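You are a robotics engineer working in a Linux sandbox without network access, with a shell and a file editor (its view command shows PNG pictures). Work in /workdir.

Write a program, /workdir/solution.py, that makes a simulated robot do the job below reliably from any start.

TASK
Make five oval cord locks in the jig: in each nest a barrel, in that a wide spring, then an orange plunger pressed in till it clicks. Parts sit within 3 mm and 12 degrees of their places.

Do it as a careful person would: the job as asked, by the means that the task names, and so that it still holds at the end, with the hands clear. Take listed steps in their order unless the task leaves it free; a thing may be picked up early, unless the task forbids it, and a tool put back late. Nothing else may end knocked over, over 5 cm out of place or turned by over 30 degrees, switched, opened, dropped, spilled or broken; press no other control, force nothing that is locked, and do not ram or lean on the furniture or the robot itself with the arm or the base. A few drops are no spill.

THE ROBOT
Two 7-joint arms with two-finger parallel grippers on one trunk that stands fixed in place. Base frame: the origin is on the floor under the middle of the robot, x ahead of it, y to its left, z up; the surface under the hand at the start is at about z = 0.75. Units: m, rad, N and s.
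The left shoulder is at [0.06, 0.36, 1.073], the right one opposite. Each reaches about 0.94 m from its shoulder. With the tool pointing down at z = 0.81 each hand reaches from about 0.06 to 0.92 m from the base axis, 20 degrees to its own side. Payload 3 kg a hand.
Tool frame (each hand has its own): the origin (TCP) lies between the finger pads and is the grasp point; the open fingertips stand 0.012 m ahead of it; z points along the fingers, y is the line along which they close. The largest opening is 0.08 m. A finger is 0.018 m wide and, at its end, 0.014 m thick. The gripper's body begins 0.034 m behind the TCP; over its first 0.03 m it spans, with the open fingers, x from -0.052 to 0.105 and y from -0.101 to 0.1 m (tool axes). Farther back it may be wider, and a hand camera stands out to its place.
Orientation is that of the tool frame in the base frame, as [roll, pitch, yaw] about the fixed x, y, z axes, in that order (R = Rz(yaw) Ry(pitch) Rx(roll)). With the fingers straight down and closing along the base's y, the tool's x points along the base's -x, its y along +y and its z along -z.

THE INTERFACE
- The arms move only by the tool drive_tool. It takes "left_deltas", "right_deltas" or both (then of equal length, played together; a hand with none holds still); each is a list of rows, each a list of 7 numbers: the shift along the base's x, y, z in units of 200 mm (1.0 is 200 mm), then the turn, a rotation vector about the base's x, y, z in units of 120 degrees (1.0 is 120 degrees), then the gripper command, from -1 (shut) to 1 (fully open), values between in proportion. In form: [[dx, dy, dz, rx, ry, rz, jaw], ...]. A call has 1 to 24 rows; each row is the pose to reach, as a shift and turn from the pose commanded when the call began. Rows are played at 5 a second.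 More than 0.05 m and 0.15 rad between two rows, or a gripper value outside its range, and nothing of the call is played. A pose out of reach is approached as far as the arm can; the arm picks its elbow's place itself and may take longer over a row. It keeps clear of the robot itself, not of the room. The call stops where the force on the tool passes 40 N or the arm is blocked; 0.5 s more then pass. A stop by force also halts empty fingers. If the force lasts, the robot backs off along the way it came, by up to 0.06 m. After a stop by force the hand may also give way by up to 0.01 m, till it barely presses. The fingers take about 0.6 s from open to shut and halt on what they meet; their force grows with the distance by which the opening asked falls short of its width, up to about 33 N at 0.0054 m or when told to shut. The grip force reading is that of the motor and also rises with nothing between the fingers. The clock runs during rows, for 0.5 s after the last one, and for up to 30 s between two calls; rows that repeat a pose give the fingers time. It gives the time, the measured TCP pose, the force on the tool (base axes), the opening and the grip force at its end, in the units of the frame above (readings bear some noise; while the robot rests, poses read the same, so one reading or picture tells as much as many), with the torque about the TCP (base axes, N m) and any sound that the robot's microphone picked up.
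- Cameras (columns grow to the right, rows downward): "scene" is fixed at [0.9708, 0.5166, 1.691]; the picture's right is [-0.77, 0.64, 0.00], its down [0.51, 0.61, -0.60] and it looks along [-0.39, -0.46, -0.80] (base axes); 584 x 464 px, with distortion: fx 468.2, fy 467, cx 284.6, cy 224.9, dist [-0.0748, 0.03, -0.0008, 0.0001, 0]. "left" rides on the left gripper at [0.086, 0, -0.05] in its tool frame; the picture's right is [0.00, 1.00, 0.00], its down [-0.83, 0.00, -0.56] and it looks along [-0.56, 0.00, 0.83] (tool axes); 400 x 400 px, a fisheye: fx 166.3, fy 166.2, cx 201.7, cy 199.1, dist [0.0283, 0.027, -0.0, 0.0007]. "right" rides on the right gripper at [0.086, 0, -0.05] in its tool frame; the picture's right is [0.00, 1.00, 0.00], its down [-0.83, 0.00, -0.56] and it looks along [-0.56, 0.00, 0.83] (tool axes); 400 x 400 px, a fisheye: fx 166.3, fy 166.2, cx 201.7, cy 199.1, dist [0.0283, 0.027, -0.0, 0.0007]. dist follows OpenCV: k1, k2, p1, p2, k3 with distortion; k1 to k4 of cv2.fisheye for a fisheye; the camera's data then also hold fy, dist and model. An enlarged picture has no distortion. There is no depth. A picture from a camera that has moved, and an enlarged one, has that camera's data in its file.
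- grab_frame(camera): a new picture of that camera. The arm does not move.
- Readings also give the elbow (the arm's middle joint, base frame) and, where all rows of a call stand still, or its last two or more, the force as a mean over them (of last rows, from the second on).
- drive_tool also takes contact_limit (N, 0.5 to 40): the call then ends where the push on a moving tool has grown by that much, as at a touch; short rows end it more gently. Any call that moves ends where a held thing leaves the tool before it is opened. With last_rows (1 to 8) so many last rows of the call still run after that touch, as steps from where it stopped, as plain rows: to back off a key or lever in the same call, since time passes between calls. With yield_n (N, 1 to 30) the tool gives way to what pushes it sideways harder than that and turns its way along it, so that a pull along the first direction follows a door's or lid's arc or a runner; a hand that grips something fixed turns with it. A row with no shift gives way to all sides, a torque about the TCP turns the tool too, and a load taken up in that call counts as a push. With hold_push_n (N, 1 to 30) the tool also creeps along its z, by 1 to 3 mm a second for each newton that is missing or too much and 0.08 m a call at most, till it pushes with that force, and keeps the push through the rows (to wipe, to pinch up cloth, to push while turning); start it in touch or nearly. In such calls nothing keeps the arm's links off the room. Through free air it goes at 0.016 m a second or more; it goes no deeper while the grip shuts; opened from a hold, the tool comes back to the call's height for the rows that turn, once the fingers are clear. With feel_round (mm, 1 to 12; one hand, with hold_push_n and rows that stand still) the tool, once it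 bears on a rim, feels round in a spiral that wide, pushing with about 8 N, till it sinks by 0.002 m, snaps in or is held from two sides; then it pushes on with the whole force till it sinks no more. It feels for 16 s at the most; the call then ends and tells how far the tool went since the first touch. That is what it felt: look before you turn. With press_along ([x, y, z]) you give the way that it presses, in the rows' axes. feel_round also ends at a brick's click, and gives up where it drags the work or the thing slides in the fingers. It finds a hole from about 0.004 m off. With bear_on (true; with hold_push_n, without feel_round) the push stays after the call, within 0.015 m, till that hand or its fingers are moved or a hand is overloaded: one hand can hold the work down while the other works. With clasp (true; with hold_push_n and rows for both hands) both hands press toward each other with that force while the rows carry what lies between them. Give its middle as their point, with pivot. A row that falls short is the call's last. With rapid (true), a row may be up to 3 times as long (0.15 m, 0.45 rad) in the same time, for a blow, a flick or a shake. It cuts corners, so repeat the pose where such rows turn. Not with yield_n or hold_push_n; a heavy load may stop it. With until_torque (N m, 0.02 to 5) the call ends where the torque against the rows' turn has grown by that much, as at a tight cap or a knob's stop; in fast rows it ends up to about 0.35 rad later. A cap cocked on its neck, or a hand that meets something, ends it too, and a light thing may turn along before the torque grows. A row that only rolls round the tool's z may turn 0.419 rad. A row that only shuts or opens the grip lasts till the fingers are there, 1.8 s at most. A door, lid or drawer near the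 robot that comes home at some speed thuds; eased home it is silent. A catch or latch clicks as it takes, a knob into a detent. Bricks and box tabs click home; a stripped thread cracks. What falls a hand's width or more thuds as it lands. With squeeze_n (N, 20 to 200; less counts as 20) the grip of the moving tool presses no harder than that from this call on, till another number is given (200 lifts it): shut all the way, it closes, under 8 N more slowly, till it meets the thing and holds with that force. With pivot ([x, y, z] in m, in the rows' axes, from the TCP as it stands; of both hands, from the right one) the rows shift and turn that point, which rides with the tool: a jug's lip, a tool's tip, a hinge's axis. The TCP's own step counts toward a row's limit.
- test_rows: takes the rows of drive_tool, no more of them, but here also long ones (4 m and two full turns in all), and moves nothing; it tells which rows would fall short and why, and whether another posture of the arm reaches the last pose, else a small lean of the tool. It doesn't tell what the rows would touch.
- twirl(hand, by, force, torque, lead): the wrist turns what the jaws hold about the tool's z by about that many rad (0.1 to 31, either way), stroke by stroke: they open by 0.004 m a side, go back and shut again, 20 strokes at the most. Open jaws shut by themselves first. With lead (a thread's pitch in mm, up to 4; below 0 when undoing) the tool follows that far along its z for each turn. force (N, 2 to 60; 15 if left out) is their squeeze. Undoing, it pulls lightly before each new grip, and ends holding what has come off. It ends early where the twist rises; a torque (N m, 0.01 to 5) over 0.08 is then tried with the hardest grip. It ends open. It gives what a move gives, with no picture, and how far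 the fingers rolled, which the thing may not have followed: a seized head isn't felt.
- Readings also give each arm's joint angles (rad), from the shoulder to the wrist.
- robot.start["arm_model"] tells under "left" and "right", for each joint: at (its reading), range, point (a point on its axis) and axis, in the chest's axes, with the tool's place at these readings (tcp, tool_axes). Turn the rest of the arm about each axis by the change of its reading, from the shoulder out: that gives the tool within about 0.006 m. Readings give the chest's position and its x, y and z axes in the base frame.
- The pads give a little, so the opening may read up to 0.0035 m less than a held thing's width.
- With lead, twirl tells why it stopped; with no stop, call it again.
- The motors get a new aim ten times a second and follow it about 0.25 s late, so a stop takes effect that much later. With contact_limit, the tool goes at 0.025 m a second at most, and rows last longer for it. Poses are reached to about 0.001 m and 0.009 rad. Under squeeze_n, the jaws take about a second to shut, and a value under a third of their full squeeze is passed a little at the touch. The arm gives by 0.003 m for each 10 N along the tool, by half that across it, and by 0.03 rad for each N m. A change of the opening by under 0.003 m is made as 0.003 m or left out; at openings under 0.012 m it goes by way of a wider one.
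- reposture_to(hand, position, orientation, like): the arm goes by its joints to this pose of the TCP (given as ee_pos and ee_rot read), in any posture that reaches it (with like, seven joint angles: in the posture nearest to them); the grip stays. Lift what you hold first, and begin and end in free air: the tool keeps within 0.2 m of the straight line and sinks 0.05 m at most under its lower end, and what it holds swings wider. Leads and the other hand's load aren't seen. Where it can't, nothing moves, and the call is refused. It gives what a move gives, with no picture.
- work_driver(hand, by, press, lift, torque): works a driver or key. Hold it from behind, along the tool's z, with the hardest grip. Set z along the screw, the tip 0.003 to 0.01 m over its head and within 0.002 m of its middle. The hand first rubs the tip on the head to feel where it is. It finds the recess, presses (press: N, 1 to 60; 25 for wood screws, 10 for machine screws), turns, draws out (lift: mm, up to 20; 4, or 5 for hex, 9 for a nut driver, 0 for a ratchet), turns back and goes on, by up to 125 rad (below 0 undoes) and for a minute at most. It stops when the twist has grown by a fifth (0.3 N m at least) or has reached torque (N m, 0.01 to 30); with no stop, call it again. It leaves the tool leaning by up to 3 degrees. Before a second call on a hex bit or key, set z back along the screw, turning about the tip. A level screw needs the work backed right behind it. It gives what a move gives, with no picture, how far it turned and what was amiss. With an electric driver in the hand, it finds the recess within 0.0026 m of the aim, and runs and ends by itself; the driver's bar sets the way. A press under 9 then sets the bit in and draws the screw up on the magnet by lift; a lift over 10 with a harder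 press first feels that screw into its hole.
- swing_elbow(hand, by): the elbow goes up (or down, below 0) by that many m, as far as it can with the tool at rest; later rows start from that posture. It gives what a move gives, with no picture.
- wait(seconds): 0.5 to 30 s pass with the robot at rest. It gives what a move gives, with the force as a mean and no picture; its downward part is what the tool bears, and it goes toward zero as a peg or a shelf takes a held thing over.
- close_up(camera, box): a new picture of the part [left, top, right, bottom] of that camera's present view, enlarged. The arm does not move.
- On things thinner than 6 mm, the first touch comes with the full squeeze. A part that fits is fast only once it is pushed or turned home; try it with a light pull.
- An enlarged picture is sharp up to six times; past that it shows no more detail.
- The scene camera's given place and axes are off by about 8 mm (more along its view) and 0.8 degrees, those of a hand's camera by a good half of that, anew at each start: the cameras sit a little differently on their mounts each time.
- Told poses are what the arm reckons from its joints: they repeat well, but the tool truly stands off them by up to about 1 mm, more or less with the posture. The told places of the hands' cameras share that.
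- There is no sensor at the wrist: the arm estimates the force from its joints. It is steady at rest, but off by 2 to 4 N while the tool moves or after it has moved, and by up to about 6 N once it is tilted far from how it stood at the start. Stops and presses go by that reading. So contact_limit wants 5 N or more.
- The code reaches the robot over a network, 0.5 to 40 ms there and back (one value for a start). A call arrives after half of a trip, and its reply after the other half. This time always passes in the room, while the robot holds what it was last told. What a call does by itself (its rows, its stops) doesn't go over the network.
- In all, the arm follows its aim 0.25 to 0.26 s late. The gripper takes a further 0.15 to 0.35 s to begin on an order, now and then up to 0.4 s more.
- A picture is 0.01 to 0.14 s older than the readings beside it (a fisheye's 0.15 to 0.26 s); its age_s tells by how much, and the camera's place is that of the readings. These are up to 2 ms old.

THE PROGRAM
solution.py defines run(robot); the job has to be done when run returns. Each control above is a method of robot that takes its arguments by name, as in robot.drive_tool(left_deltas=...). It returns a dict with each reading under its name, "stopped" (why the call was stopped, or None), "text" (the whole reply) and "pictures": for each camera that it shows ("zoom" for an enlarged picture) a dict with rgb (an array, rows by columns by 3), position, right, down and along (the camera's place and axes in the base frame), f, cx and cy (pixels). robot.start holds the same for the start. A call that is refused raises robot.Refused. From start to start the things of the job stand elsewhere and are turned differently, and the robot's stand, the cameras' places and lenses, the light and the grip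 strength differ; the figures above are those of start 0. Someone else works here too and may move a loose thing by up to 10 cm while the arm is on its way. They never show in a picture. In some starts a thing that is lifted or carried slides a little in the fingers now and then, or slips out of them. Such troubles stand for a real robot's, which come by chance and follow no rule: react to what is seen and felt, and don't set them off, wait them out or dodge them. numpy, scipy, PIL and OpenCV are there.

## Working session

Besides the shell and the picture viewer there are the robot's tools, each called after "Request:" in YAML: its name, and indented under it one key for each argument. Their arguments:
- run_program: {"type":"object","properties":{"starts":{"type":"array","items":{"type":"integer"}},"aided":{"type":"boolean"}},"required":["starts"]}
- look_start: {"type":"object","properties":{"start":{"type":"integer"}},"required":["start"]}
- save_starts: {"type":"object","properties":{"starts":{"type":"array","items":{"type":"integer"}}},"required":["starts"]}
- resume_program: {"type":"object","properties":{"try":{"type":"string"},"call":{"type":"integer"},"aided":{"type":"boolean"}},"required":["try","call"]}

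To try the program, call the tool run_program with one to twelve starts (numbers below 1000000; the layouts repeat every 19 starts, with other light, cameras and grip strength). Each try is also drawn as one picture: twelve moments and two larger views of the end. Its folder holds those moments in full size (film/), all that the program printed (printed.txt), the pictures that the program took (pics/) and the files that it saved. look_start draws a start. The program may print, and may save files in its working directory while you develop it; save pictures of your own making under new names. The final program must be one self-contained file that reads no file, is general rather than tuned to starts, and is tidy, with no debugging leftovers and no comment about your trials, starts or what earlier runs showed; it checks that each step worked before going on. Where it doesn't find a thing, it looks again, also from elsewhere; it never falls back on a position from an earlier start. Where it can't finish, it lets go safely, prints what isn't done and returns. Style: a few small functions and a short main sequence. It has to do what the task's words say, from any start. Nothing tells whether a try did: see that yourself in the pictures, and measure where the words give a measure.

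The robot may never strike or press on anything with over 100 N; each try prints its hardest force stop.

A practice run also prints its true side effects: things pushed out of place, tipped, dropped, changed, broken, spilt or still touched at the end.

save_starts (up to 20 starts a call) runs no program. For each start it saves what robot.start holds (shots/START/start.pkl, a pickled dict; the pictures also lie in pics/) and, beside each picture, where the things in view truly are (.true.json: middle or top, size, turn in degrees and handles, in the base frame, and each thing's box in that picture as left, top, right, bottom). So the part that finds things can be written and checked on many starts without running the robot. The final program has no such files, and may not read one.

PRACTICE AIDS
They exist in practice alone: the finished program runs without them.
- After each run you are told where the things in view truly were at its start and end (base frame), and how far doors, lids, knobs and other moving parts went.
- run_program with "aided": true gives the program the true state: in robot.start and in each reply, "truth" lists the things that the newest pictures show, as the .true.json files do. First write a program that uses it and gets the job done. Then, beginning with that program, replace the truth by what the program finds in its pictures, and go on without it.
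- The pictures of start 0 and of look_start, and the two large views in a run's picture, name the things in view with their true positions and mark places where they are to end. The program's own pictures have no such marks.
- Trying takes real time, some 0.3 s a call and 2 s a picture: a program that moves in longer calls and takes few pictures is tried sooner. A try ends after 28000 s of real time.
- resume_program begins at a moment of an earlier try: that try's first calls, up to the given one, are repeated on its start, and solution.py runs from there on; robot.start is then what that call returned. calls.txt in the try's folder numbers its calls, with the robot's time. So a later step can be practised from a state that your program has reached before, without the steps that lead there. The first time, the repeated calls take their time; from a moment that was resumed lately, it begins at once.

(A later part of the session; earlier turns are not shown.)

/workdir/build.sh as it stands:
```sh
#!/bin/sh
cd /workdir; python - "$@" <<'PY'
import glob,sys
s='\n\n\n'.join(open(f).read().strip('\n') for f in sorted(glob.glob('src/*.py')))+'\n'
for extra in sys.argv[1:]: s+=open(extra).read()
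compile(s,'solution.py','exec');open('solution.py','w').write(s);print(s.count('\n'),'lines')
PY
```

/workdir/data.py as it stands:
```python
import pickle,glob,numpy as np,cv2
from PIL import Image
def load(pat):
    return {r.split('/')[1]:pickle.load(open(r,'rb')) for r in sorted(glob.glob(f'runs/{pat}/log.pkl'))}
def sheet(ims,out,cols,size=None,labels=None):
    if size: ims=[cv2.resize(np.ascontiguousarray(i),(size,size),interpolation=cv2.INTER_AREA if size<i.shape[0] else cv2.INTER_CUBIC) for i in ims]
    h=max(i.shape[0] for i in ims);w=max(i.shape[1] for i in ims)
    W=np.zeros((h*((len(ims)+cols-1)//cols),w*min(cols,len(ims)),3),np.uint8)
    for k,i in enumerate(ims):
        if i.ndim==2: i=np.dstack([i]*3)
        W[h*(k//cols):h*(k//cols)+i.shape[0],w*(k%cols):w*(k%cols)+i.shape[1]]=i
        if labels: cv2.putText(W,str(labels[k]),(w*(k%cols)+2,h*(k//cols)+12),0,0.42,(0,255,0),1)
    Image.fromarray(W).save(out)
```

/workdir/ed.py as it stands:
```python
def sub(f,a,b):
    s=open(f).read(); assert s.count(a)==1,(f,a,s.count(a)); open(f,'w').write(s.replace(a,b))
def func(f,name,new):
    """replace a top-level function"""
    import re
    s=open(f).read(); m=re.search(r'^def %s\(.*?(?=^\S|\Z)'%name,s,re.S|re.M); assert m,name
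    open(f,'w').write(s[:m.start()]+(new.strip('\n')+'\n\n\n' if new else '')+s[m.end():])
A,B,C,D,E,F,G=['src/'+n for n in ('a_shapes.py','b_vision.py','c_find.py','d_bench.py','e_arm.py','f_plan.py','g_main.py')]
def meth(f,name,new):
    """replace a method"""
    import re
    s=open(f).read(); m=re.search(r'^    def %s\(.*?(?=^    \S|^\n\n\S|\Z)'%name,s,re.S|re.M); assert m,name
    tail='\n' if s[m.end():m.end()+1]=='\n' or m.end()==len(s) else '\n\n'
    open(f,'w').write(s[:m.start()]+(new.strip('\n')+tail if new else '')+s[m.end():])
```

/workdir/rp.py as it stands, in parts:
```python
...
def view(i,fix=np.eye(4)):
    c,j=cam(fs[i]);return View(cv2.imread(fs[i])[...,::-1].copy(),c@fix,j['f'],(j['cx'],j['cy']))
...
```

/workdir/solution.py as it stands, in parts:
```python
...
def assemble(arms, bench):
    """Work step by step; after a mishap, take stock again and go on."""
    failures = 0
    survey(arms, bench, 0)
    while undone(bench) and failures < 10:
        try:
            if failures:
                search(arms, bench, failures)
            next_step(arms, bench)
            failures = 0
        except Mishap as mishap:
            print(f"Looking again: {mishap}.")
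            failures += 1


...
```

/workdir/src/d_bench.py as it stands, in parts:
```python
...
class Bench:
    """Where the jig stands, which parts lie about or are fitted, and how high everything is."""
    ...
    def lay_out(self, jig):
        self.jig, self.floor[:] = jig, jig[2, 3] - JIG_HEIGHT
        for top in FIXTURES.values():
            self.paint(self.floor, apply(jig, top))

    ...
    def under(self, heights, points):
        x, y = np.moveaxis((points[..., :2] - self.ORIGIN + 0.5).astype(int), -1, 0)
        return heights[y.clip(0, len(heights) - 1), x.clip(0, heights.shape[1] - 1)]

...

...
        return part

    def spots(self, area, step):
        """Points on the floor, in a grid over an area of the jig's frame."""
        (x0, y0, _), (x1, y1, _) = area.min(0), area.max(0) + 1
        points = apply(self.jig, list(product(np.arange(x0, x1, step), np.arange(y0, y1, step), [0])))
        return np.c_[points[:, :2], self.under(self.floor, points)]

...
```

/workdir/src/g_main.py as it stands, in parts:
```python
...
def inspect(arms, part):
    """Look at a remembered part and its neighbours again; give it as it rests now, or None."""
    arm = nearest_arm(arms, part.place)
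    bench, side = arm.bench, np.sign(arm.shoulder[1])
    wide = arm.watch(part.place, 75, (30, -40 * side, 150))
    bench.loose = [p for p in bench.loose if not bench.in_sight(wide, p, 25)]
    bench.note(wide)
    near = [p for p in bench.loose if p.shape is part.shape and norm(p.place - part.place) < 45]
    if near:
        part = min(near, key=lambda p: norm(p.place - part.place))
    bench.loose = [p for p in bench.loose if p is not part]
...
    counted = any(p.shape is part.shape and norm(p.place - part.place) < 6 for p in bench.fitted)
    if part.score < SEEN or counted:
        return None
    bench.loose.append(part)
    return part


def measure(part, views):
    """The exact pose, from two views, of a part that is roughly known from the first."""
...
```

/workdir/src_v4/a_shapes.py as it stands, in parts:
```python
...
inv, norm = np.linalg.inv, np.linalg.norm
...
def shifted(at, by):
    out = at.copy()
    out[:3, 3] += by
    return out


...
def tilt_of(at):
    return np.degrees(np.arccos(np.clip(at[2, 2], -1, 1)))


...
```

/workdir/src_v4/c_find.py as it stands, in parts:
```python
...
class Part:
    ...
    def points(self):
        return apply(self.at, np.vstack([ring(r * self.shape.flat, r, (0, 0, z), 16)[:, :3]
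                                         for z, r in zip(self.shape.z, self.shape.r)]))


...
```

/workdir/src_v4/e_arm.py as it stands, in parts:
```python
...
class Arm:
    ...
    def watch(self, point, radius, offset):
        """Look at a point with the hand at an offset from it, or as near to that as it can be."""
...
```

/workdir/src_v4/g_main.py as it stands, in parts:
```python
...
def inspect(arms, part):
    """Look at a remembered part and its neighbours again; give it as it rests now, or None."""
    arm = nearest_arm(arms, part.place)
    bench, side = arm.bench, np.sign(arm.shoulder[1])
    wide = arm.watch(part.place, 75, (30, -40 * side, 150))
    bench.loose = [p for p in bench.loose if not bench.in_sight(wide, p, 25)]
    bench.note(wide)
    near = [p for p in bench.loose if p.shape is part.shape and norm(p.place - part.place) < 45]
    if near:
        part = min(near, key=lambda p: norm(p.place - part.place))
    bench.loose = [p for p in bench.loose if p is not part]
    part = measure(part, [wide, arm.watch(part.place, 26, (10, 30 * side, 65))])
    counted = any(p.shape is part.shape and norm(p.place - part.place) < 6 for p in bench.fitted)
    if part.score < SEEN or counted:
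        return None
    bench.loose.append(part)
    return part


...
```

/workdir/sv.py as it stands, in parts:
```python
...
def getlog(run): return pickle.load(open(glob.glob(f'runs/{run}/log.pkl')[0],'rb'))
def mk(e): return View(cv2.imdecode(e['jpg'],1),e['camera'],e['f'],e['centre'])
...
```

View /workdir/pics/a.png

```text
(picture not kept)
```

```bash
cd /workdir; python - <<'E'
from ed import *
sub(G,'''    part = measure(part, [wide, arm.watch(part.place, 26, (10, 30 * side, 65))])
''','''    narrow = arm.watch(part.place, 26, (10, 30 * side, 65))
    part = bench.settle(measure(part, [wide, narrow]), narrow)
''')
sub(D,'''    def spots(self, area, step):''','''    def settle(self, part, view):
        """Bring a part that seems to lie a little within the floor up onto it, along the line of sight."""
        sunk = self.under(self.floor, part.points).min() - part.points[:, 2].min()
        if 1 < sunk < 7:
            ray = view.eye - part.place
            part.at = shifted(part.at, ray * sunk / ray[2])
        return part

    def spots(self, area, step):''')
E
cat > q13.py <<'E'
# effect of settle on all logged inspections
from p5 import *
import re
n=0
for f in sorted(glob.glob('runs/02[0356]*/log.pkl')):
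    L=pickle.load(open(f,'rb'));b=Bench()
    js=[x[1] for e in L[3:] for x in e['fits'] if x[0]=='JIG'];b.lay_out(shifted(js[-1],np.mean([j[:3,3] for j in js],0)-js[-1][:3,3]))
    for i,e in enumerate(L):
        if 'inspect' in e['tag'] and 'inspect' in L[i-1]['tag'] and 0<len(e['fits'])<3:
            nm,at,s=max(e['fits'],key=lambda x:x[2])
            if s<.4: continue
            p=Part(eval(nm),at);b.settle(p,mk(e));n+=1
            if norm(p.place-at[:3,3])>0:
                t=min((np.array(t['centre'])*1e3 for t in e['truth']),key=lambda c:norm(c-at[:3,3]))
                print(f[5:16],i,nm,'%.2f'%s,'tilt %.0f'%tilt_of(at),(at[:3,3]-t).round(1),(p.place-t).round(1),'jig z %.1f'%(b.jig[2,3]-780.7))
print(n)
E
python q13.py
cat > x5.py <<'E'


def run(robot):
    for _ in range(2):
        r = robot.grab_frame(camera="right")
        print(r.get("time_s"), [(t["centre"], t["tilt"]) for t in r["truth"] if t["name"] == "oval barrel" and t["centre"][2] < .78])
        robot.wait(seconds=2)
E
./build.sh x5.py
```

```text
020_start40 54 BARREL 0.73 tilt 0 [ 0.1 -0.2 -0.2] [-0.6  0.1  0.9] jig z 0.4
020_start41 143 PLUNGER 0.85 tilt 85 [ 0.9 -0.6  0.8] [ 0.2 -0.8  1.9] jig z 1.1
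023_start45 62 SPRING 0.58 tilt 1 [ 1.6 -0.7 -0.7] [ 0.8 -0.4  0.5] jig z -0.1
023_start45 106 SPRING 0.70 tilt 1 [ 1.8 -0.1 -0.9] [0.9 0.2 0.6] jig z -0.1
023_start45 113 SPRING 0.73 tilt 0 [ 0.7 -1.7 -1.5] [-0.  -1.4  0.5] jig z -0.1
023_start45 164 SPRING 0.73 tilt 0 [ 0.5 -1.8 -1.1] [-0.1 -1.5  0.5] jig z -0.1
023_start45 200 SPRING 0.73 tilt 1 [ 0.6 -1.6 -1.2] [-0.1 -1.4  0.5] jig z -0.1
023_start48 101 SPRING 0.48 tilt 91 [ 2.4 -1.7 -3.1] [ 0.1 -0.8  0.2] jig z 0.3
023_start49 57 BARREL 0.72 tilt 92 [0.7 0.7 0.3] [-0.1  0.9  1.4] jig z 0.6
023_start49 83 SPRING 0.70 tilt 1 [ 0.8  0.4 -0. ] [-0.1  0.1  1.3] jig z 0.6
023_start51 45 BARREL 0.66 tilt 1 [ 0.7 -0.4 -0.2] [ 0.4 -0.5  1. ] jig z 0.7
023_start57 130 PLUNGER 0.80 tilt 85 [-0.  -0.  -1.3] [-1.5 -0.6  0.8] jig z 0.3
023_start73 126 PLUNGER 0.74 tilt 85 [0.5 0.4 0.3] [-0.2  0.7  1.4] jig z 0.9
025_start20 145 PLUNGER 0.58 tilt 87 [1.2 0.1 0.1] [-0.5 -0.5  2.4] jig z 0.9
025_start26 112 PLUNGER 0.74 tilt 85 [ 0.8 -0.3 -0.5] [ 0.3 -0.5  1. ] jig z 0.5
025_start30 60 BARREL 0.73 tilt 92 [ 0.5 -0.   0.5] [-0.1  0.2  1.6] jig z 0.8
025_start30 86 SPRING 0.68 tilt 1 [ 1.1 -0.4 -0.7] [-0.5 -1.1  1.5] jig z 0.8
026_start24 109 PLUNGER 0.78 tilt 85 [-0.4 -0.9 -0.4] [-0.7 -1.   0.7] jig z 0.2
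026_start28 105 PLUNGER 0.66 tilt 84 [ 1.1 -0.  -0.8] [ 0.7 -0.2  0.5] jig z 0.5
026_start32 90 SPRING 0.56 tilt 89 [ 4.4 -1.  -4.2] [0.2 0.3 0.3] jig z 0.3
026_start32 115 SPRING 0.55 tilt 89 [ 4.6 -1.2 -4.7] [-0.1  0.3  0.2] jig z 0.3
026_start32 130 SPRING 0.43 tilt 89 [ 4.  -1.1 -4.2] [-0.1  0.2  0.2] jig z 0.3
026_start32 147 SPRING 0.56 tilt 89 [ 4.3 -1.  -4.9] [-0.5  0.6  0.3] jig z 0.3
026_start32 164 SPRING 0.72 tilt 90 [ 0.3  0.1 -1.1] [-0.9  0.5  0.2] jig z 0.3
026_start32 167 SPRING 0.74 tilt 89 [ 0.3 -1.6 -1.6] [-0.8 -1.1  0. ] jig z 0.3
026_start32 170 SPRING 0.68 tilt 91 [-0.1 -0.8 -1.1] [-0.8 -0.5  0. ] jig z 0.3
026_start32 173 SPRING 0.50 tilt 90 [ 1.  -1.9 -1.8] [-0.2 -1.4 -0.1] jig z 0.3
026_start35 22 BARREL 0.68 tilt 92 [-0.1  0.3  0.6] [-0.8 -0.1  1.7] jig z 1.0
026_start35 86 SPRING 0.73 tilt 90 [-0.5  0.3 -0.4] [-1.3  0.7  0.9] jig z 1.0
026_start35 114 SPRING 0.82 tilt 1 [ 0.3 -0.7  0.6] [-0.3 -0.4  1.6] jig z 1.0
026_start35 128 PLUNGER 0.83 tilt 86 [0.6 0.  0.5] [ 0.4 -0.1  1.5] jig z 1.0
026_start35 161 PLUNGER 0.73 tilt 84 [-0.5 -0.1  0.2] [-1.3  0.2  1.5] jig z 1.0
026_start45 113 SPRING 0.70 tilt 1 [ 1.8  0.  -0.6] [1.1 0.3 0.5] jig z -0.0
026_start45 122 SPRING 0.77 tilt 1 [ 1.8 -0.2 -0.8] [0.9 0.2 0.6] jig z -0.0
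026_start45 172 PLUNGER 0.48 tilt 80 [ 1.2 -0.9 -1.3] [-0.6 -0.1  1.4] jig z -0.0
699
1246 lines
```

Request:
resume_program:
  try: "026_start31"
  call: 137
  aided: true

```text
start 31: the program ran to its end; ended at 308 s after 4 calls; force stops 0; side effects: none; picture: runs/027_start31/film.png
truly, at the start (base frame, m): oval barrel middle [0.578, -0.084, 0.762], turned -83.0 degrees; wide spring middle [0.823, 0.114, 0.766], turned -154.0 degrees; oval barrel middle [0.861, 0.167, 0.76], turned 96.0 degrees; wide spring middle [0.659, 0.017, 0.766], turned -156.0 degrees; oval barrel middle [0.726, -0.118, 0.773], turned -41.0 degrees; wide spring middle [0.706, 0.27, 0.757], turned -134.0 degrees; oval barrel middle [0.616, -0.189, 0.773], turned 38.0 degrees; wide spring middle [0.741, 0.151, 0.768], turned 35.0 degrees; oval barrel middle [0.641, -0.14, 0.773], turned -49.0 degrees; wide spring middle [0.639, -0.012, 0.766], turned -97.0 degrees; oval plunger middle [0.694, -0.274, 0.766], turned 59.0 degrees; oval plunger middle [0.763, -0.293, 0.766], turned 36.0 degrees; oval plunger middle [0.65, -0.068, 0.766], turned 53.0 degrees; oval plunger middle [0.625, -0.366, 0.766], turned 172.0 degrees; oval plunger middle [0.585, -0.267, 0.757], turned 14.0 degrees; cord lock board middle [0.725, -0.07, 0.759], turned -90.0 degrees
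truly, at the end (base frame, m): oval barrel middle [0.695, -0.03, 0.773], turned 30.0 degrees; wide spring middle [0.823, 0.114, 0.766], turned -154.0 degrees; oval barrel middle [0.861, 0.167, 0.76], turned 96.0 degrees; wide spring middle [0.659, 0.017, 0.766], turned -156.0 degrees; oval barrel middle [0.785, -0.07, 0.785], turned -89.0 degrees; wide spring middle [0.706, 0.27, 0.757], turned -134.0 degrees; oval barrel middle [0.785, -0.163, 0.785], turned -89.0 degrees; wide spring middle [0.741, 0.151, 0.768], turned 35.0 degrees; oval barrel middle [0.786, -0.116, 0.785], turned -90.0 degrees; wide spring middle [0.639, -0.012, 0.766], turned -97.0 degrees; oval plunger middle [0.694, -0.274, 0.766], turned 59.0 degrees; oval plunger middle [0.763, -0.293, 0.766], turned 36.0 degrees; oval plunger middle [0.65, -0.068, 0.766], turned 53.0 degrees; oval plunger middle [0.625, -0.366, 0.766], turned 172.0 degrees; oval plunger middle [0.585, -0.267, 0.757], turned 14.0 degrees; cord lock board middle [0.725, -0.07, 0.759], turned -90.0 degrees
None [([0.695, -0.03, 0.773], 0), ([0.861, 0.167, 0.76], 92)]
None [([0.695, -0.03, 0.773], 0), ([0.861, 0.167, 0.76], 92)]
```

```bash
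cd /workdir; python - <<'E'
from sv import *
L=getlog('026_start31')
for i in (48,49,50): print(i,L[i]['t'],L[i]['tool'][:3,3],[(t['centre'],t['tilt'],t['yaw']) for t in L[i]['truth'] if t['name']=='oval barrel' and t['centre'][0]<.75])
E
python sv.py 026_start31 "[48,49,50]" 3 400 nofit
```

```text
48 295.9 [689.7 -30.9 797. ] [([0.695, -0.029, 0.79], 1, 31.0)]
49 306.8 [724.9   9.4 923. ] [([0.695, -0.03, 0.773], 0, 30.0)]
50 313.0 [705.7 -61.2 836.6] [([0.678, 0.047, 0.769], 90, 38.0)]
```

View /workdir/pics/a.png

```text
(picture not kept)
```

```bash
cd /workdir; python - <<'E'
from ed import *
sub(G,'''        except Mishap as mishap:
            print(f"Looking again''','''        except (Mishap, arms[0].robot.Refused) as mishap:
            print(f"Looking again''')
E
./build.sh; awk 'length>110' solution.py; grep -n 'truth\|open(\|pickle\|print(' solution.py; rm -rf src_v5; cp -r src src_v5; cp solution.py solution_v5.py; python -c "import solution"
```

```text
1239 lines
1223:            print(f"Looking again: {mishap}.")
1235:        print(f"Stopped: {mishap}.")
1239:    print("Not done: " + ", ".join(undone(bench)) if undone(bench) else "All five cord locks are made.")
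```

Request:
run_program:
  starts: [58,59,60,61,62,63,64,65,66,67]

```text
start 58: the program ran to its end; ended at 1114 s after 533 calls; force stops 0; side effects: none; picture: runs/028_start58/film.png
truly, at the start (base frame, m): oval barrel middle [0.536, 0.117, 0.773], turned 71.0 degrees; wide spring middle [0.486, 0.02, 0.756], turned 83.0 degrees; oval barrel middle [0.695, 0.216, 0.775], turned 17.0 degrees; wide spring middle [0.634, -0.039, 0.766], turned -158.0 degrees; oval barrel middle [0.57, -0.068, 0.773], turned -137.0 degrees; wide spring middle [0.544, 0.309, 0.757], turned -11.0 degrees; oval barrel middle [0.532, 0.173, 0.773], turned -165.0 degrees; wide spring middle [0.526, -0.052, 0.766], turned 21.0 degrees; oval barrel middle [0.618, -0.156, 0.773], turned 127.0 degrees; wide spring middle [0.708, 0.145, 0.766], turned 148.0 degrees; oval plunger middle [0.624, 0.076, 0.766], turned 113.0 degrees; oval plunger middle [0.654, -0.199, 0.766], turned -153.0 degrees; oval plunger middle [0.62, -0.099, 0.766], turned -69.0 degrees; oval plunger middle [0.614, -0.293, 0.766], turned -136.0 degrees; oval plunger middle [0.582, -0.198, 0.766], turned -65.0 degrees; cord lock barrel middle [0.736, 0.352, 0.758], turned -149.0 degrees
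truly, at the end (base frame, m): oval barrel middle [0.684, -0.019, 0.785], turned 91.0 degrees; wide spring middle [0.684, -0.02, 0.781], turned 135.0 degrees; oval barrel middle [0.686, 0.026, 0.785], turned -90.0 degrees; wide spring middle [0.685, -0.067, 0.781], turned -176.0 degrees; oval barrel middle [0.685, -0.065, 0.785], turned 90.0 degrees; wide spring middle [0.685, 0.073, 0.781], turned -118.0 degrees; oval barrel middle [0.685, 0.073, 0.785], turned 90.0 degrees; wide spring middle [0.686, -0.112, 0.781], turned -17.0 degrees; oval barrel middle [0.686, -0.112, 0.785], turned 90.0 degrees; oval plunger middle [0.685, 0.073, 0.803], turned 90.0 degrees; oval plunger middle [0.685, -0.065, 0.803], turned 91.0 degrees; oval plunger middle [0.686, 0.026, 0.803], turned 86.0 degrees; oval plunger middle [0.686, -0.112, 0.803], turned 89.0 degrees; oval plunger middle [0.684, -0.019, 0.803], turned 90.0 degrees
All five cord locks are made.

start 59: the program ran to its end; ended at 1157 s after 529 calls; force stops 0; side effects: none; picture: runs/028_start59/film.png
truly, at the start (base frame, m): oval barrel middle [0.724, -0.028, 0.773], turned -29.0 degrees; wide spring middle [0.718, -0.151, 0.766], turned 146.0 degrees; oval barrel middle [0.779, 0.156, 0.775], turned -168.0 degrees; wide spring middle [0.659, -0.081, 0.766], turned 60.0 degrees; oval barrel middle [0.63, -0.138, 0.773], turned -66.0 degrees; wide spring middle [0.779, 0.29, 0.757], turned 43.0 degrees; oval barrel middle [0.628, -0.192, 0.773], turned 142.0 degrees; wide spring middle [0.602, 0.081, 0.757], turned -46.0 degrees; oval barrel middle [0.615, -0.33, 0.773], turned -100.0 degrees; wide spring middle [0.835, 0.063, 0.766], turned -176.0 degrees; oval plunger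 middle [0.769, -0.314, 0.766], turned -143.0 degrees; oval plunger middle [0.697, -0.281, 0.766], turned 118.0 degrees; oval plunger middle [0.63, 0.027, 0.766], turned 102.0 degrees; oval plunger middle [0.702, -0.204, 0.766], turned -138.0 degrees; oval plunger middle [0.732, -0.101, 0.766], turned -92.0 degrees; cord lock board middle [0.725, -0.07, 0.759], turned -90.0 degrees
truly, at the end (base frame, m): oval barrel middle [0.786, -0.07, 0.785], turned -90.0 degrees; wide spring middle [0.785, -0.16, 0.781], turned 129.0 degrees; oval barrel middle [0.786, 0.021, 0.785], turned 90.0 degrees; wide spring middle [0.784, -0.115, 0.781], turned 58.0 degrees; oval barrel middle [0.786, -0.023, 0.785], turned -90.0 degrees; wide spring middle [0.786, -0.024, 0.781], turned -53.0 degrees; oval barrel middle [0.785, -0.115, 0.785], turned 91.0 degrees; wide spring middle [0.786, -0.068, 0.781], turned -59.0 degrees; oval barrel middle [0.786, -0.162, 0.785], turned -90.0 degrees; wide spring middle [0.785, 0.023, 0.781], turned 169.0 degrees; oval plunger middle [0.786, -0.162, 0.803], turned 90.0 degrees; oval plunger middle [0.785, -0.115, 0.803], turned 92.0 degrees; oval plunger middle [0.786, 0.021, 0.803], turned -90.0 degrees; oval plunger middle [0.786, -0.07, 0.803], turned 90.0 degrees; oval plunger middle [0.786, -0.023, 0.803], turned 89.0 degrees
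Looking again: the left hand did not arrive (stopped in row 4 (left hand): the held thing left the tool; the commanded pose is now the measured one).
All five cord locks are made.

start 60: the program ran to its end; ended at 1582 s after 711 calls; force stops 0; side effects: none; picture: runs/028_start60/film.png
truly, at the start (base frame, m): oval barrel middle [0.531, 0.161, 0.76], turned -83.0 degrees; wide spring middle [0.574, 0.067, 0.766], turned 108.0 degrees; oval barrel middle [0.749, 0.138, 0.775], turned -102.0 degrees; oval barrel middle [0.674, 0.018, 0.773], turned -82.0 degrees; wide spring middle [0.625, 0.241, 0.766], turned 85.0 degrees; oval barrel middle [0.647, -0.115, 0.773], turned 174.0 degrees; oval barrel middle [0.642, 0.062, 0.773], turned 167.0 degrees; oval plunger middle [0.578, -0.314, 0.766], turned 145.0 degrees; oval plunger middle [0.603, -0.257, 0.766], turned -97.0 degrees; oval plunger middle [0.575, -0.19, 0.766], turned -90.0 degrees; oval plunger middle [0.553, -0.239, 0.763], turned -63.0 degrees; oval plunger middle [0.538, -0.072, 0.757], turned 161.0 degrees; cord lock board middle [0.675, -0.07, 0.759], turned -90.0 degrees; nest jig middle [0.735, -0.07, 0.77], turned -90.0 degrees
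truly, at the end (base frame, m): oval barrel middle [0.736, -0.115, 0.785], turned -89.0 degrees; oval barrel middle [0.735, -0.024, 0.785], turned -91.0 degrees; wide spring middle [0.735, 0.023, 0.781], turned -4.0 degrees; oval barrel middle [0.735, -0.069, 0.785], turned -90.0 degrees; oval barrel middle [0.735, -0.161, 0.785], turned 91.0 degrees; oval barrel middle [0.735, 0.023, 0.785], turned 90.0 degrees; oval plunger middle [0.735, -0.161, 0.803], turned 90.0 degrees; oval plunger middle [0.736, -0.115, 0.803], turned 93.0 degrees; oval plunger middle [0.735, -0.024, 0.803], turned 90.0 degrees; oval plunger middle [0.735, -0.069, 0.803], turned 90.0 degrees; oval plunger middle [0.735, 0.023, 0.803], turned -88.0 degrees
Looking again: the spring has moved.
Looking again: the spring is not where it was seen.
All five cord locks are made.

start 61: the program ran to its end; ended at 1405 s after 636 calls; force stops 0; side effects: none; picture: runs/028_start61/film.png
truly, at the start (base frame, m): oval barrel middle [0.514, 0.043, 0.773], turned -16.0 degrees; oval barrel middle [0.48, -0.106, 0.76], turned 81.0 degrees; wide spring middle [0.717, 0.138, 0.766], turned 43.0 degrees; oval barrel middle [0.693, 0.221, 0.775], turned -36.0 degrees; wide spring middle [0.719, 0.282, 0.766], turned 3.0 degrees; oval barrel middle [0.597, -0.286, 0.773], turned 138.0 degrees; wide spring middle [0.754, 0.181, 0.756], turned -107.0 degrees; oval barrel middle [0.575, 0.061, 0.773], turned 73.0 degrees; wide spring middle [0.63, 0.054, 0.766], turned -84.0 degrees; oval plunger middle [0.557, -0.207, 0.766], turned 19.0 degrees; oval plunger middle [0.607, -0.096, 0.766], turned -22.0 degrees; oval plunger middle [0.626, -0.031, 0.766], turned -56.0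 degrees; oval plunger middle [0.532, -0.29, 0.766], turned 53.0 degrees; oval plunger middle [0.626, -0.173, 0.766], turned 31.0 degrees; cord lock barrel middle [0.736, 0.352, 0.758], turned -149.0 degrees; cord lock barrel middle [0.783, 0.281, 0.758], turned 144.0 degrees
truly, at the end (base frame, m): oval barrel middle [0.685, 0.072, 0.785], turned -90.0 degrees; oval barrel middle [0.685, -0.019, 0.785], turned -89.0 degrees; oval barrel middle [0.684, -0.066, 0.785], turned -90.0 degrees; wide spring middle [0.685, 0.072, 0.781], turned 21.0 degrees; oval barrel middle [0.685, -0.112, 0.785], turned 90.0 degrees; oval barrel middle [0.685, 0.025, 0.785], turned 91.0 degrees; wide spring middle [0.684, -0.112, 0.781], turned -144.0 degrees; oval plunger middle [0.684, -0.066, 0.803], turned 91.0 degrees; oval plunger middle [0.685, 0.025, 0.803], turned 90.0 degrees; oval plunger middle [0.685, 0.072, 0.803], turned 89.0 degrees; oval plunger middle [0.685, -0.112, 0.803], turned 91.0 degrees; oval plunger middle [0.685, -0.019, 0.803], turned 90.0 degrees
Looking again: the right hand did not arrive (stopped in row 19 (right hand): the held thing left the tool; the commanded pose is now the measured one).
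All five cord locks are made.

start 62: the program ran to its end; ended at 1176 s after 570 calls; force stops 0; side effects: none; picture: runs/028_start62/film.png
truly, at the start (base frame, m): oval barrel middle [0.475, -0.112, 0.76], turned -86.0 degrees; wide spring middle [0.491, 0.089, 0.756], turned -105.0 degrees; oval barrel middle [0.774, 0.129, 0.76], turned -93.0 degrees; wide spring middle [0.561, -0.095, 0.766], turned 20.0 degrees; oval barrel middle [0.642, 0.112, 0.775], turned -100.0 degrees; wide spring middle [0.521, 0.216, 0.766], turned 109.0 degrees; oval barrel middle [0.529, -0.194, 0.773], turned 32.0 degrees; wide spring middle [0.537, 0.176, 0.766], turned 49.0 degrees; oval barrel middle [0.605, -0.033, 0.773], turned -80.0 degrees; wide spring middle [0.727, 0.094, 0.766], turned -94.0 degrees; oval plunger middle [0.53, -0.15, 0.766], turned 39.0 degrees; oval plunger middle [0.636, -0.349, 0.766], turned -116.0 degrees; oval plunger middle [0.493, -0.345, 0.757], turned 8.0 degrees; oval plunger middle [0.571, -0.205, 0.766], turned 45.0 degrees; oval plunger middle [0.586, -0.157, 0.766], turned 4.0 degrees; cord lock leaflet middle [0.784, -0.544, 0.883], turned -166.0 degrees
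truly, at the end (base frame, m): oval barrel middle [0.686, -0.024, 0.785], turned 90.0 degrees; oval barrel middle [0.686, -0.07, 0.785], turned -91.0 degrees; wide spring middle [0.685, -0.162, 0.781], turned -33.0 degrees; oval barrel middle [0.685, 0.023, 0.785], turned -88.0 degrees; wide spring middle [0.685, 0.022, 0.781], turned 15.0 degrees; oval barrel middle [0.685, -0.162, 0.785], turned -89.0 degrees; wide spring middle [0.686, -0.022, 0.781], turned 58.0 degrees; oval barrel middle [0.685, -0.116, 0.785], turned -90.0 degrees; oval plunger middle [0.685, 0.023, 0.803], turned 91.0 degrees; oval plunger middle [0.685, -0.162, 0.803], turned 89.0 degrees; oval plunger middle [0.685, -0.116, 0.803], turned 91.0 degrees; oval plunger middle [0.686, -0.07, 0.803], turned 89.0 degrees; oval plunger middle [0.686, -0.024, 0.803], turned 91.0 degrees
All five cord locks are made.

start 63: the program ran to its end; ended at 1097 s after 502 calls; force stops 0; side effects: none; picture: runs/028_start63/film.png
truly, at the start (base frame, m): oval barrel middle [0.653, 0.048, 0.773], turned -83.0 degrees; wide spring middle [0.785, 0.152, 0.766], turned 159.0 degrees; oval barrel middle [0.58, 0.156, 0.773], turned -177.0 degrees; wide spring middle [0.677, 0.134, 0.768], turned -56.0 degrees; oval barrel middle [0.583, 0.009, 0.773], turned -78.0 degrees; wide spring middle [0.648, 0.323, 0.757], turned -116.0 degrees; oval barrel middle [0.619, 0.102, 0.773], turned 135.0 degrees; wide spring middle [0.775, 0.193, 0.766], turned 124.0 degrees; oval barrel middle [0.628, -0.259, 0.773], turned 158.0 degrees; wide spring middle [0.566, -0.146, 0.766], turned 154.0 degrees; oval plunger middle [0.654, -0.205, 0.766], turned 6.0 degrees; oval plunger middle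 [0.598, -0.305, 0.766], turned -149.0 degrees; oval plunger middle [0.636, -0.124, 0.766], turned 20.0 degrees; oval plunger middle [0.63, 0.005, 0.766], turned 31.0 degrees; oval plunger middle [0.539, -0.304, 0.759], turned 169.0 degrees; cord lock board middle [0.675, -0.02, 0.759], turned -90.0 degrees
truly, at the end (base frame, m): oval barrel middle [0.735, 0.071, 0.785], turned -91.0 degrees; oval barrel middle [0.736, 0.026, 0.785], turned 91.0 degrees; wide spring middle [0.736, 0.027, 0.781], turned -66.0 degrees; oval barrel middle [0.736, -0.02, 0.785], turned -90.0 degrees; oval barrel middle [0.735, -0.066, 0.785], turned 92.0 degrees; wide spring middle [0.735, -0.02, 0.781], turned 134.0 degrees; oval barrel middle [0.735, -0.111, 0.785], turned 91.0 degrees; wide spring middle [0.735, -0.112, 0.781], turned 120.0 degrees; oval plunger middle [0.735, 0.071, 0.803], turned 93.0 degrees; oval plunger middle [0.735, -0.111, 0.803], turned 89.0 degrees; oval plunger middle [0.736, -0.02, 0.803], turned 91.0 degrees; oval plunger middle [0.736, 0.026, 0.803], turned 92.0 degrees; oval plunger middle [0.735, -0.066, 0.803], turned 92.0 degrees
All five cord locks are made.

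start 64: the program ran to its end; ended at 1228 s after 566 calls; force stops 0; side effects: none; picture: runs/028_start64/film.png
truly, at the start (base frame, m): oval barrel middle [0.511, -0.241, 0.773], turned -137.0 degrees; wide spring middle [0.5, 0.014, 0.757], turned -25.0 degrees; oval barrel middle [0.644, -0.177, 0.773], turned 64.0 degrees; wide spring middle [0.749, 0.093, 0.757], turned 173.0 degrees; oval barrel middle [0.536, 0.221, 0.773], turned 145.0 degrees; wide spring middle [0.658, 0.308, 0.757], turned -26.0 degrees; oval barrel middle [0.618, 0.106, 0.773], turned 48.0 degrees; wide spring middle [0.536, 0.072, 0.766], turned 145.0 degrees; oval barrel middle [0.625, -0.106, 0.773], turned -40.0 degrees; wide spring middle [0.62, 0.2, 0.768], turned -39.0 degrees; oval plunger middle [0.502, -0.324, 0.762], turned -105.0 degrees; oval plunger middle [0.612, -0.065, 0.766], turned -19.0 degrees; oval plunger middle [0.617, 0.044, 0.766], turned 96.0 degrees; oval plunger middle [0.636, -0.293, 0.766], turned 120.0 degrees; oval plunger middle [0.588, -0.197, 0.766], turned -49.0 degrees; nest jig middle [0.685, -0.02, 0.77], turned -90.0 degrees
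truly, at the end (base frame, m): oval barrel middle [0.686, -0.112, 0.785], turned 90.0 degrees; wide spring middle [0.685, -0.111, 0.781], turned 164.0 degrees; oval barrel middle [0.685, -0.019, 0.785], turned 91.0 degrees; oval barrel middle [0.685, -0.065, 0.785], turned 92.0 degrees; wide spring middle [0.686, 0.071, 0.781], turned -116.0 degrees; oval barrel middle [0.686, 0.072, 0.785], turned 90.0 degrees; wide spring middle [0.684, -0.065, 0.781], turned 43.0 degrees; oval barrel middle [0.686, 0.026, 0.785], turned -90.0 degrees; wide spring middle [0.687, 0.026, 0.781], turned -127.0 degrees; oval plunger middle [0.686, -0.112, 0.803], turned 91.0 degrees; oval plunger middle [0.686, 0.026, 0.803], turned 91.0 degrees; oval plunger middle [0.686, 0.072, 0.803], turned 92.0 degrees; oval plunger middle [0.685, -0.065, 0.803], turned 92.0 degrees; oval plunger middle [0.685, -0.019, 0.803], turned 90.0 degrees
All five cord locks are made.

start 65: the program ran to its end; ended at 1291 s after 604 calls; force stops 0; side effects: none; picture: runs/028_start65/film.png
truly, at the start (base frame, m): oval barrel middle [0.497, -0.054, 0.773], turned 48.0 degrees; wide spring middle [0.684, 0.146, 0.766], turned -12.0 degrees; oval barrel middle [0.502, 0.031, 0.773], turned -24.0 degrees; wide spring middle [0.654, 0.032, 0.766], turned 129.0 degrees; oval barrel middle [0.594, 0.124, 0.775], turned 83.0 degrees; wide spring middle [0.645, 0.197, 0.766], turned 30.0 degrees; oval barrel middle [0.6, -0.275, 0.773], turned 90.0 degrees; wide spring middle [0.564, -0.122, 0.766], turned -98.0 degrees; oval barrel middle [0.549, -0.373, 0.773], turned 148.0 degrees; wide spring middle [0.462, -0.199, 0.766], turned -32.0 degrees; oval plunger middle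 [0.549, -0.222, 0.766], turned 24.0 degrees; oval plunger middle [0.555, -0.414, 0.766], turned 102.0 degrees; oval plunger middle [0.442, -0.318, 0.759], turned 46.0 degrees; oval plunger middle [0.555, -0.178, 0.766], turned 29.0 degrees; oval plunger middle [0.49, -0.362, 0.766], turned 158.0 degrees; cord lock board middle [0.575, -0.12, 0.759], turned -90.0 degrees
truly, at the end (base frame, m): oval barrel middle [0.635, -0.12, 0.785], turned -90.0 degrees; wide spring middle [0.636, -0.027, 0.781], turned -107.0 degrees; oval barrel middle [0.635, -0.074, 0.785], turned -89.0 degrees; wide spring middle [0.634, -0.074, 0.781], turned 150.0 degrees; oval barrel middle [0.636, -0.027, 0.785], turned 90.0 degrees; oval barrel middle [0.636, -0.166, 0.785], turned 90.0 degrees; wide spring middle [0.635, -0.166, 0.781], turned 134.0 degrees; oval barrel middle [0.634, -0.212, 0.785], turned 93.0 degrees; wide spring middle [0.634, -0.21, 0.781], turned -134.0 degrees; oval plunger middle [0.635, -0.12, 0.803], turned 93.0 degrees; oval plunger middle [0.634, -0.212, 0.803], turned 90.0 degrees; oval plunger middle [0.636, -0.166, 0.803], turned 90.0 degrees; oval plunger middle [0.635, -0.074, 0.803], turned 90.0 degrees; oval plunger middle [0.636, -0.027, 0.803], turned 90.0 degrees
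Looking again: the right hand did not arrive (it fell short).
All five cord locks are made.

start 66: the program ran to its end; ended at 1256 s after 595 calls; force stops 0; side effects: none; picture: runs/028_start66/film.png
truly, at the start (base frame, m): oval barrel middle [0.625, -0.124, 0.773], turned 111.0 degrees; wide spring middle [0.636, -0.168, 0.766], turned 34.0 degrees; oval barrel middle [0.52, 0.237, 0.773], turned 99.0 degrees; wide spring middle [0.501, 0.142, 0.756], turned -84.0 degrees; oval barrel middle [0.699, -0.287, 0.773], turned 22.0 degrees; wide spring middle [0.717, 0.289, 0.766], turned -157.0 degrees; oval barrel middle [0.676, -0.178, 0.773], turned 74.0 degrees; wide spring middle [0.66, 0.148, 0.768], turned -108.0 degrees; oval barrel middle [0.513, -0.098, 0.773], turned 122.0 degrees; wide spring middle [0.545, 0.181, 0.766], turned -43.0 degrees; oval plunger middle [0.65, -0.229, 0.766], turned 56.0 degrees; oval plunger middle [0.63, 0.036, 0.766], turned -26.0 degrees; oval plunger middle [0.497, -0.322, 0.759], turned 144.0 degrees; oval plunger middle [0.566, -0.084, 0.766], turned 173.0 degrees; oval plunger middle [0.495, -0.17, 0.758], turned 42.0 degrees; cord lock board middle [0.625, -0.02, 0.759], turned -90.0 degrees
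truly, at the end (base frame, m): oval barrel middle [0.685, -0.019, 0.785], turned 91.0 degrees; wide spring middle [0.686, -0.111, 0.781], turned 32.0 degrees; oval barrel middle [0.686, 0.072, 0.785], turned 90.0 degrees; wide spring middle [0.685, -0.067, 0.781], turned 82.0 degrees; oval barrel middle [0.685, -0.112, 0.785], turned 91.0 degrees; wide spring middle [0.687, 0.072, 0.781], turned -148.0 degrees; oval barrel middle [0.685, -0.065, 0.785], turned 90.0 degrees; oval barrel middle [0.685, 0.027, 0.785], turned 90.0 degrees; wide spring middle [0.686, 0.027, 0.781], turned -69.0 degrees; oval plunger middle [0.685, -0.112, 0.803], turned 91.0 degrees; oval plunger middle [0.686, 0.072, 0.803], turned 90.0 degrees; oval plunger middle [0.685, -0.019, 0.803], turned 91.0 degrees; oval plunger middle [0.685, 0.027, 0.803], turned 90.0 degrees; oval plunger middle [0.685, -0.065, 0.803], turned 90.0 degrees
All five cord locks are made.

start 67: the program ran to its end; ended at 1640 s after 714 calls; force stops 0; side effects: none; picture: runs/028_start67/film.png
truly, at the start (base frame, m): oval barrel middle [0.554, 0.039, 0.773], turned -83.0 degrees; wide spring middle [0.767, 0.202, 0.756], turned 93.0 degrees; oval barrel middle [0.517, -0.184, 0.773], turned -3.0 degrees; wide spring middle [0.526, 0.077, 0.766], turned 162.0 degrees; oval barrel middle [0.547, -0.346, 0.773], turned -124.0 degrees; wide spring middle [0.597, 0.284, 0.757], turned -18.0 degrees; oval barrel middle [0.581, -0.146, 0.773], turned 45.0 degrees; wide spring middle [0.581, 0.078, 0.766], turned 165.0 degrees; oval barrel middle [0.533, -0.145, 0.773], turned -25.0 degrees; wide spring middle [0.728, 0.078, 0.766], turned 171.0 degrees; oval plunger middle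 [0.597, -0.018, 0.766], turned -179.0 degrees; oval plunger middle [0.493, -0.354, 0.757], turned 17.0 degrees; oval plunger middle [0.494, -0.012, 0.758], turned 140.0 degrees; oval plunger middle [0.5, -0.035, 0.759], turned 0.0 degrees; oval plunger middle [0.628, -0.088, 0.766], turned -100.0 degrees; cord lock barrel middle [0.736, 0.302, 0.758], turned -149.0 degrees
truly, at the end (base frame, m): oval barrel middle [0.685, -0.115, 0.785], turned 91.0 degrees; wide spring middle [0.686, -0.024, 0.781], turned 12.0 degrees; oval barrel middle [0.685, -0.07, 0.785], turned -89.0 degrees; wide spring middle [0.685, -0.161, 0.781], turned 31.0 degrees; oval barrel middle [0.686, -0.161, 0.785], turned 90.0 degrees; wide spring middle [0.686, 0.022, 0.781], turned -143.0 degrees; oval barrel middle [0.685, -0.024, 0.785], turned -89.0 degrees; wide spring middle [0.685, -0.115, 0.781], turned 118.0 degrees; oval barrel middle [0.685, 0.022, 0.785], turned -89.0 degrees; wide spring middle [0.686, -0.069, 0.781], turned -167.0 degrees; oval plunger middle [0.685, -0.07, 0.803], turned 91.0 degrees; oval plunger middle [0.686, -0.161, 0.803], turned 91.0 degrees; oval plunger middle [0.685, -0.024, 0.803], turned 90.0 degrees; oval plunger middle [0.685, 0.022, 0.803], turned 90.0 degrees; oval plunger middle [0.685, -0.115, 0.803], turned 91.0 degrees
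Looking again: the right hand did not arrive (stopped in row 7 (right hand): the held thing left the tool; the commanded pose is now the measured one).
Looking again: the left hand did not arrive (stopped in row 19 (left hand): the held thing left the tool; the commanded pose is now the measured one).
Looking again: no grip on the plunger is free.
All five cord locks are made.
```

```bash
cd /workdir && cmp solution.py solution_v5.py && echo same && wc -l solution.py && ls -d runs/028* && grep -n -i -E "truth|open\(|pickle|imwrite|\.save|trial|debug" solution.py | head
```

```text
same
1239 solution.py
runs/028_start58
runs/028_start59
runs/028_start60
runs/028_start61
runs/028_start62
runs/028_start63
runs/028_start64
runs/028_start65
runs/028_start66
runs/028_start67
```

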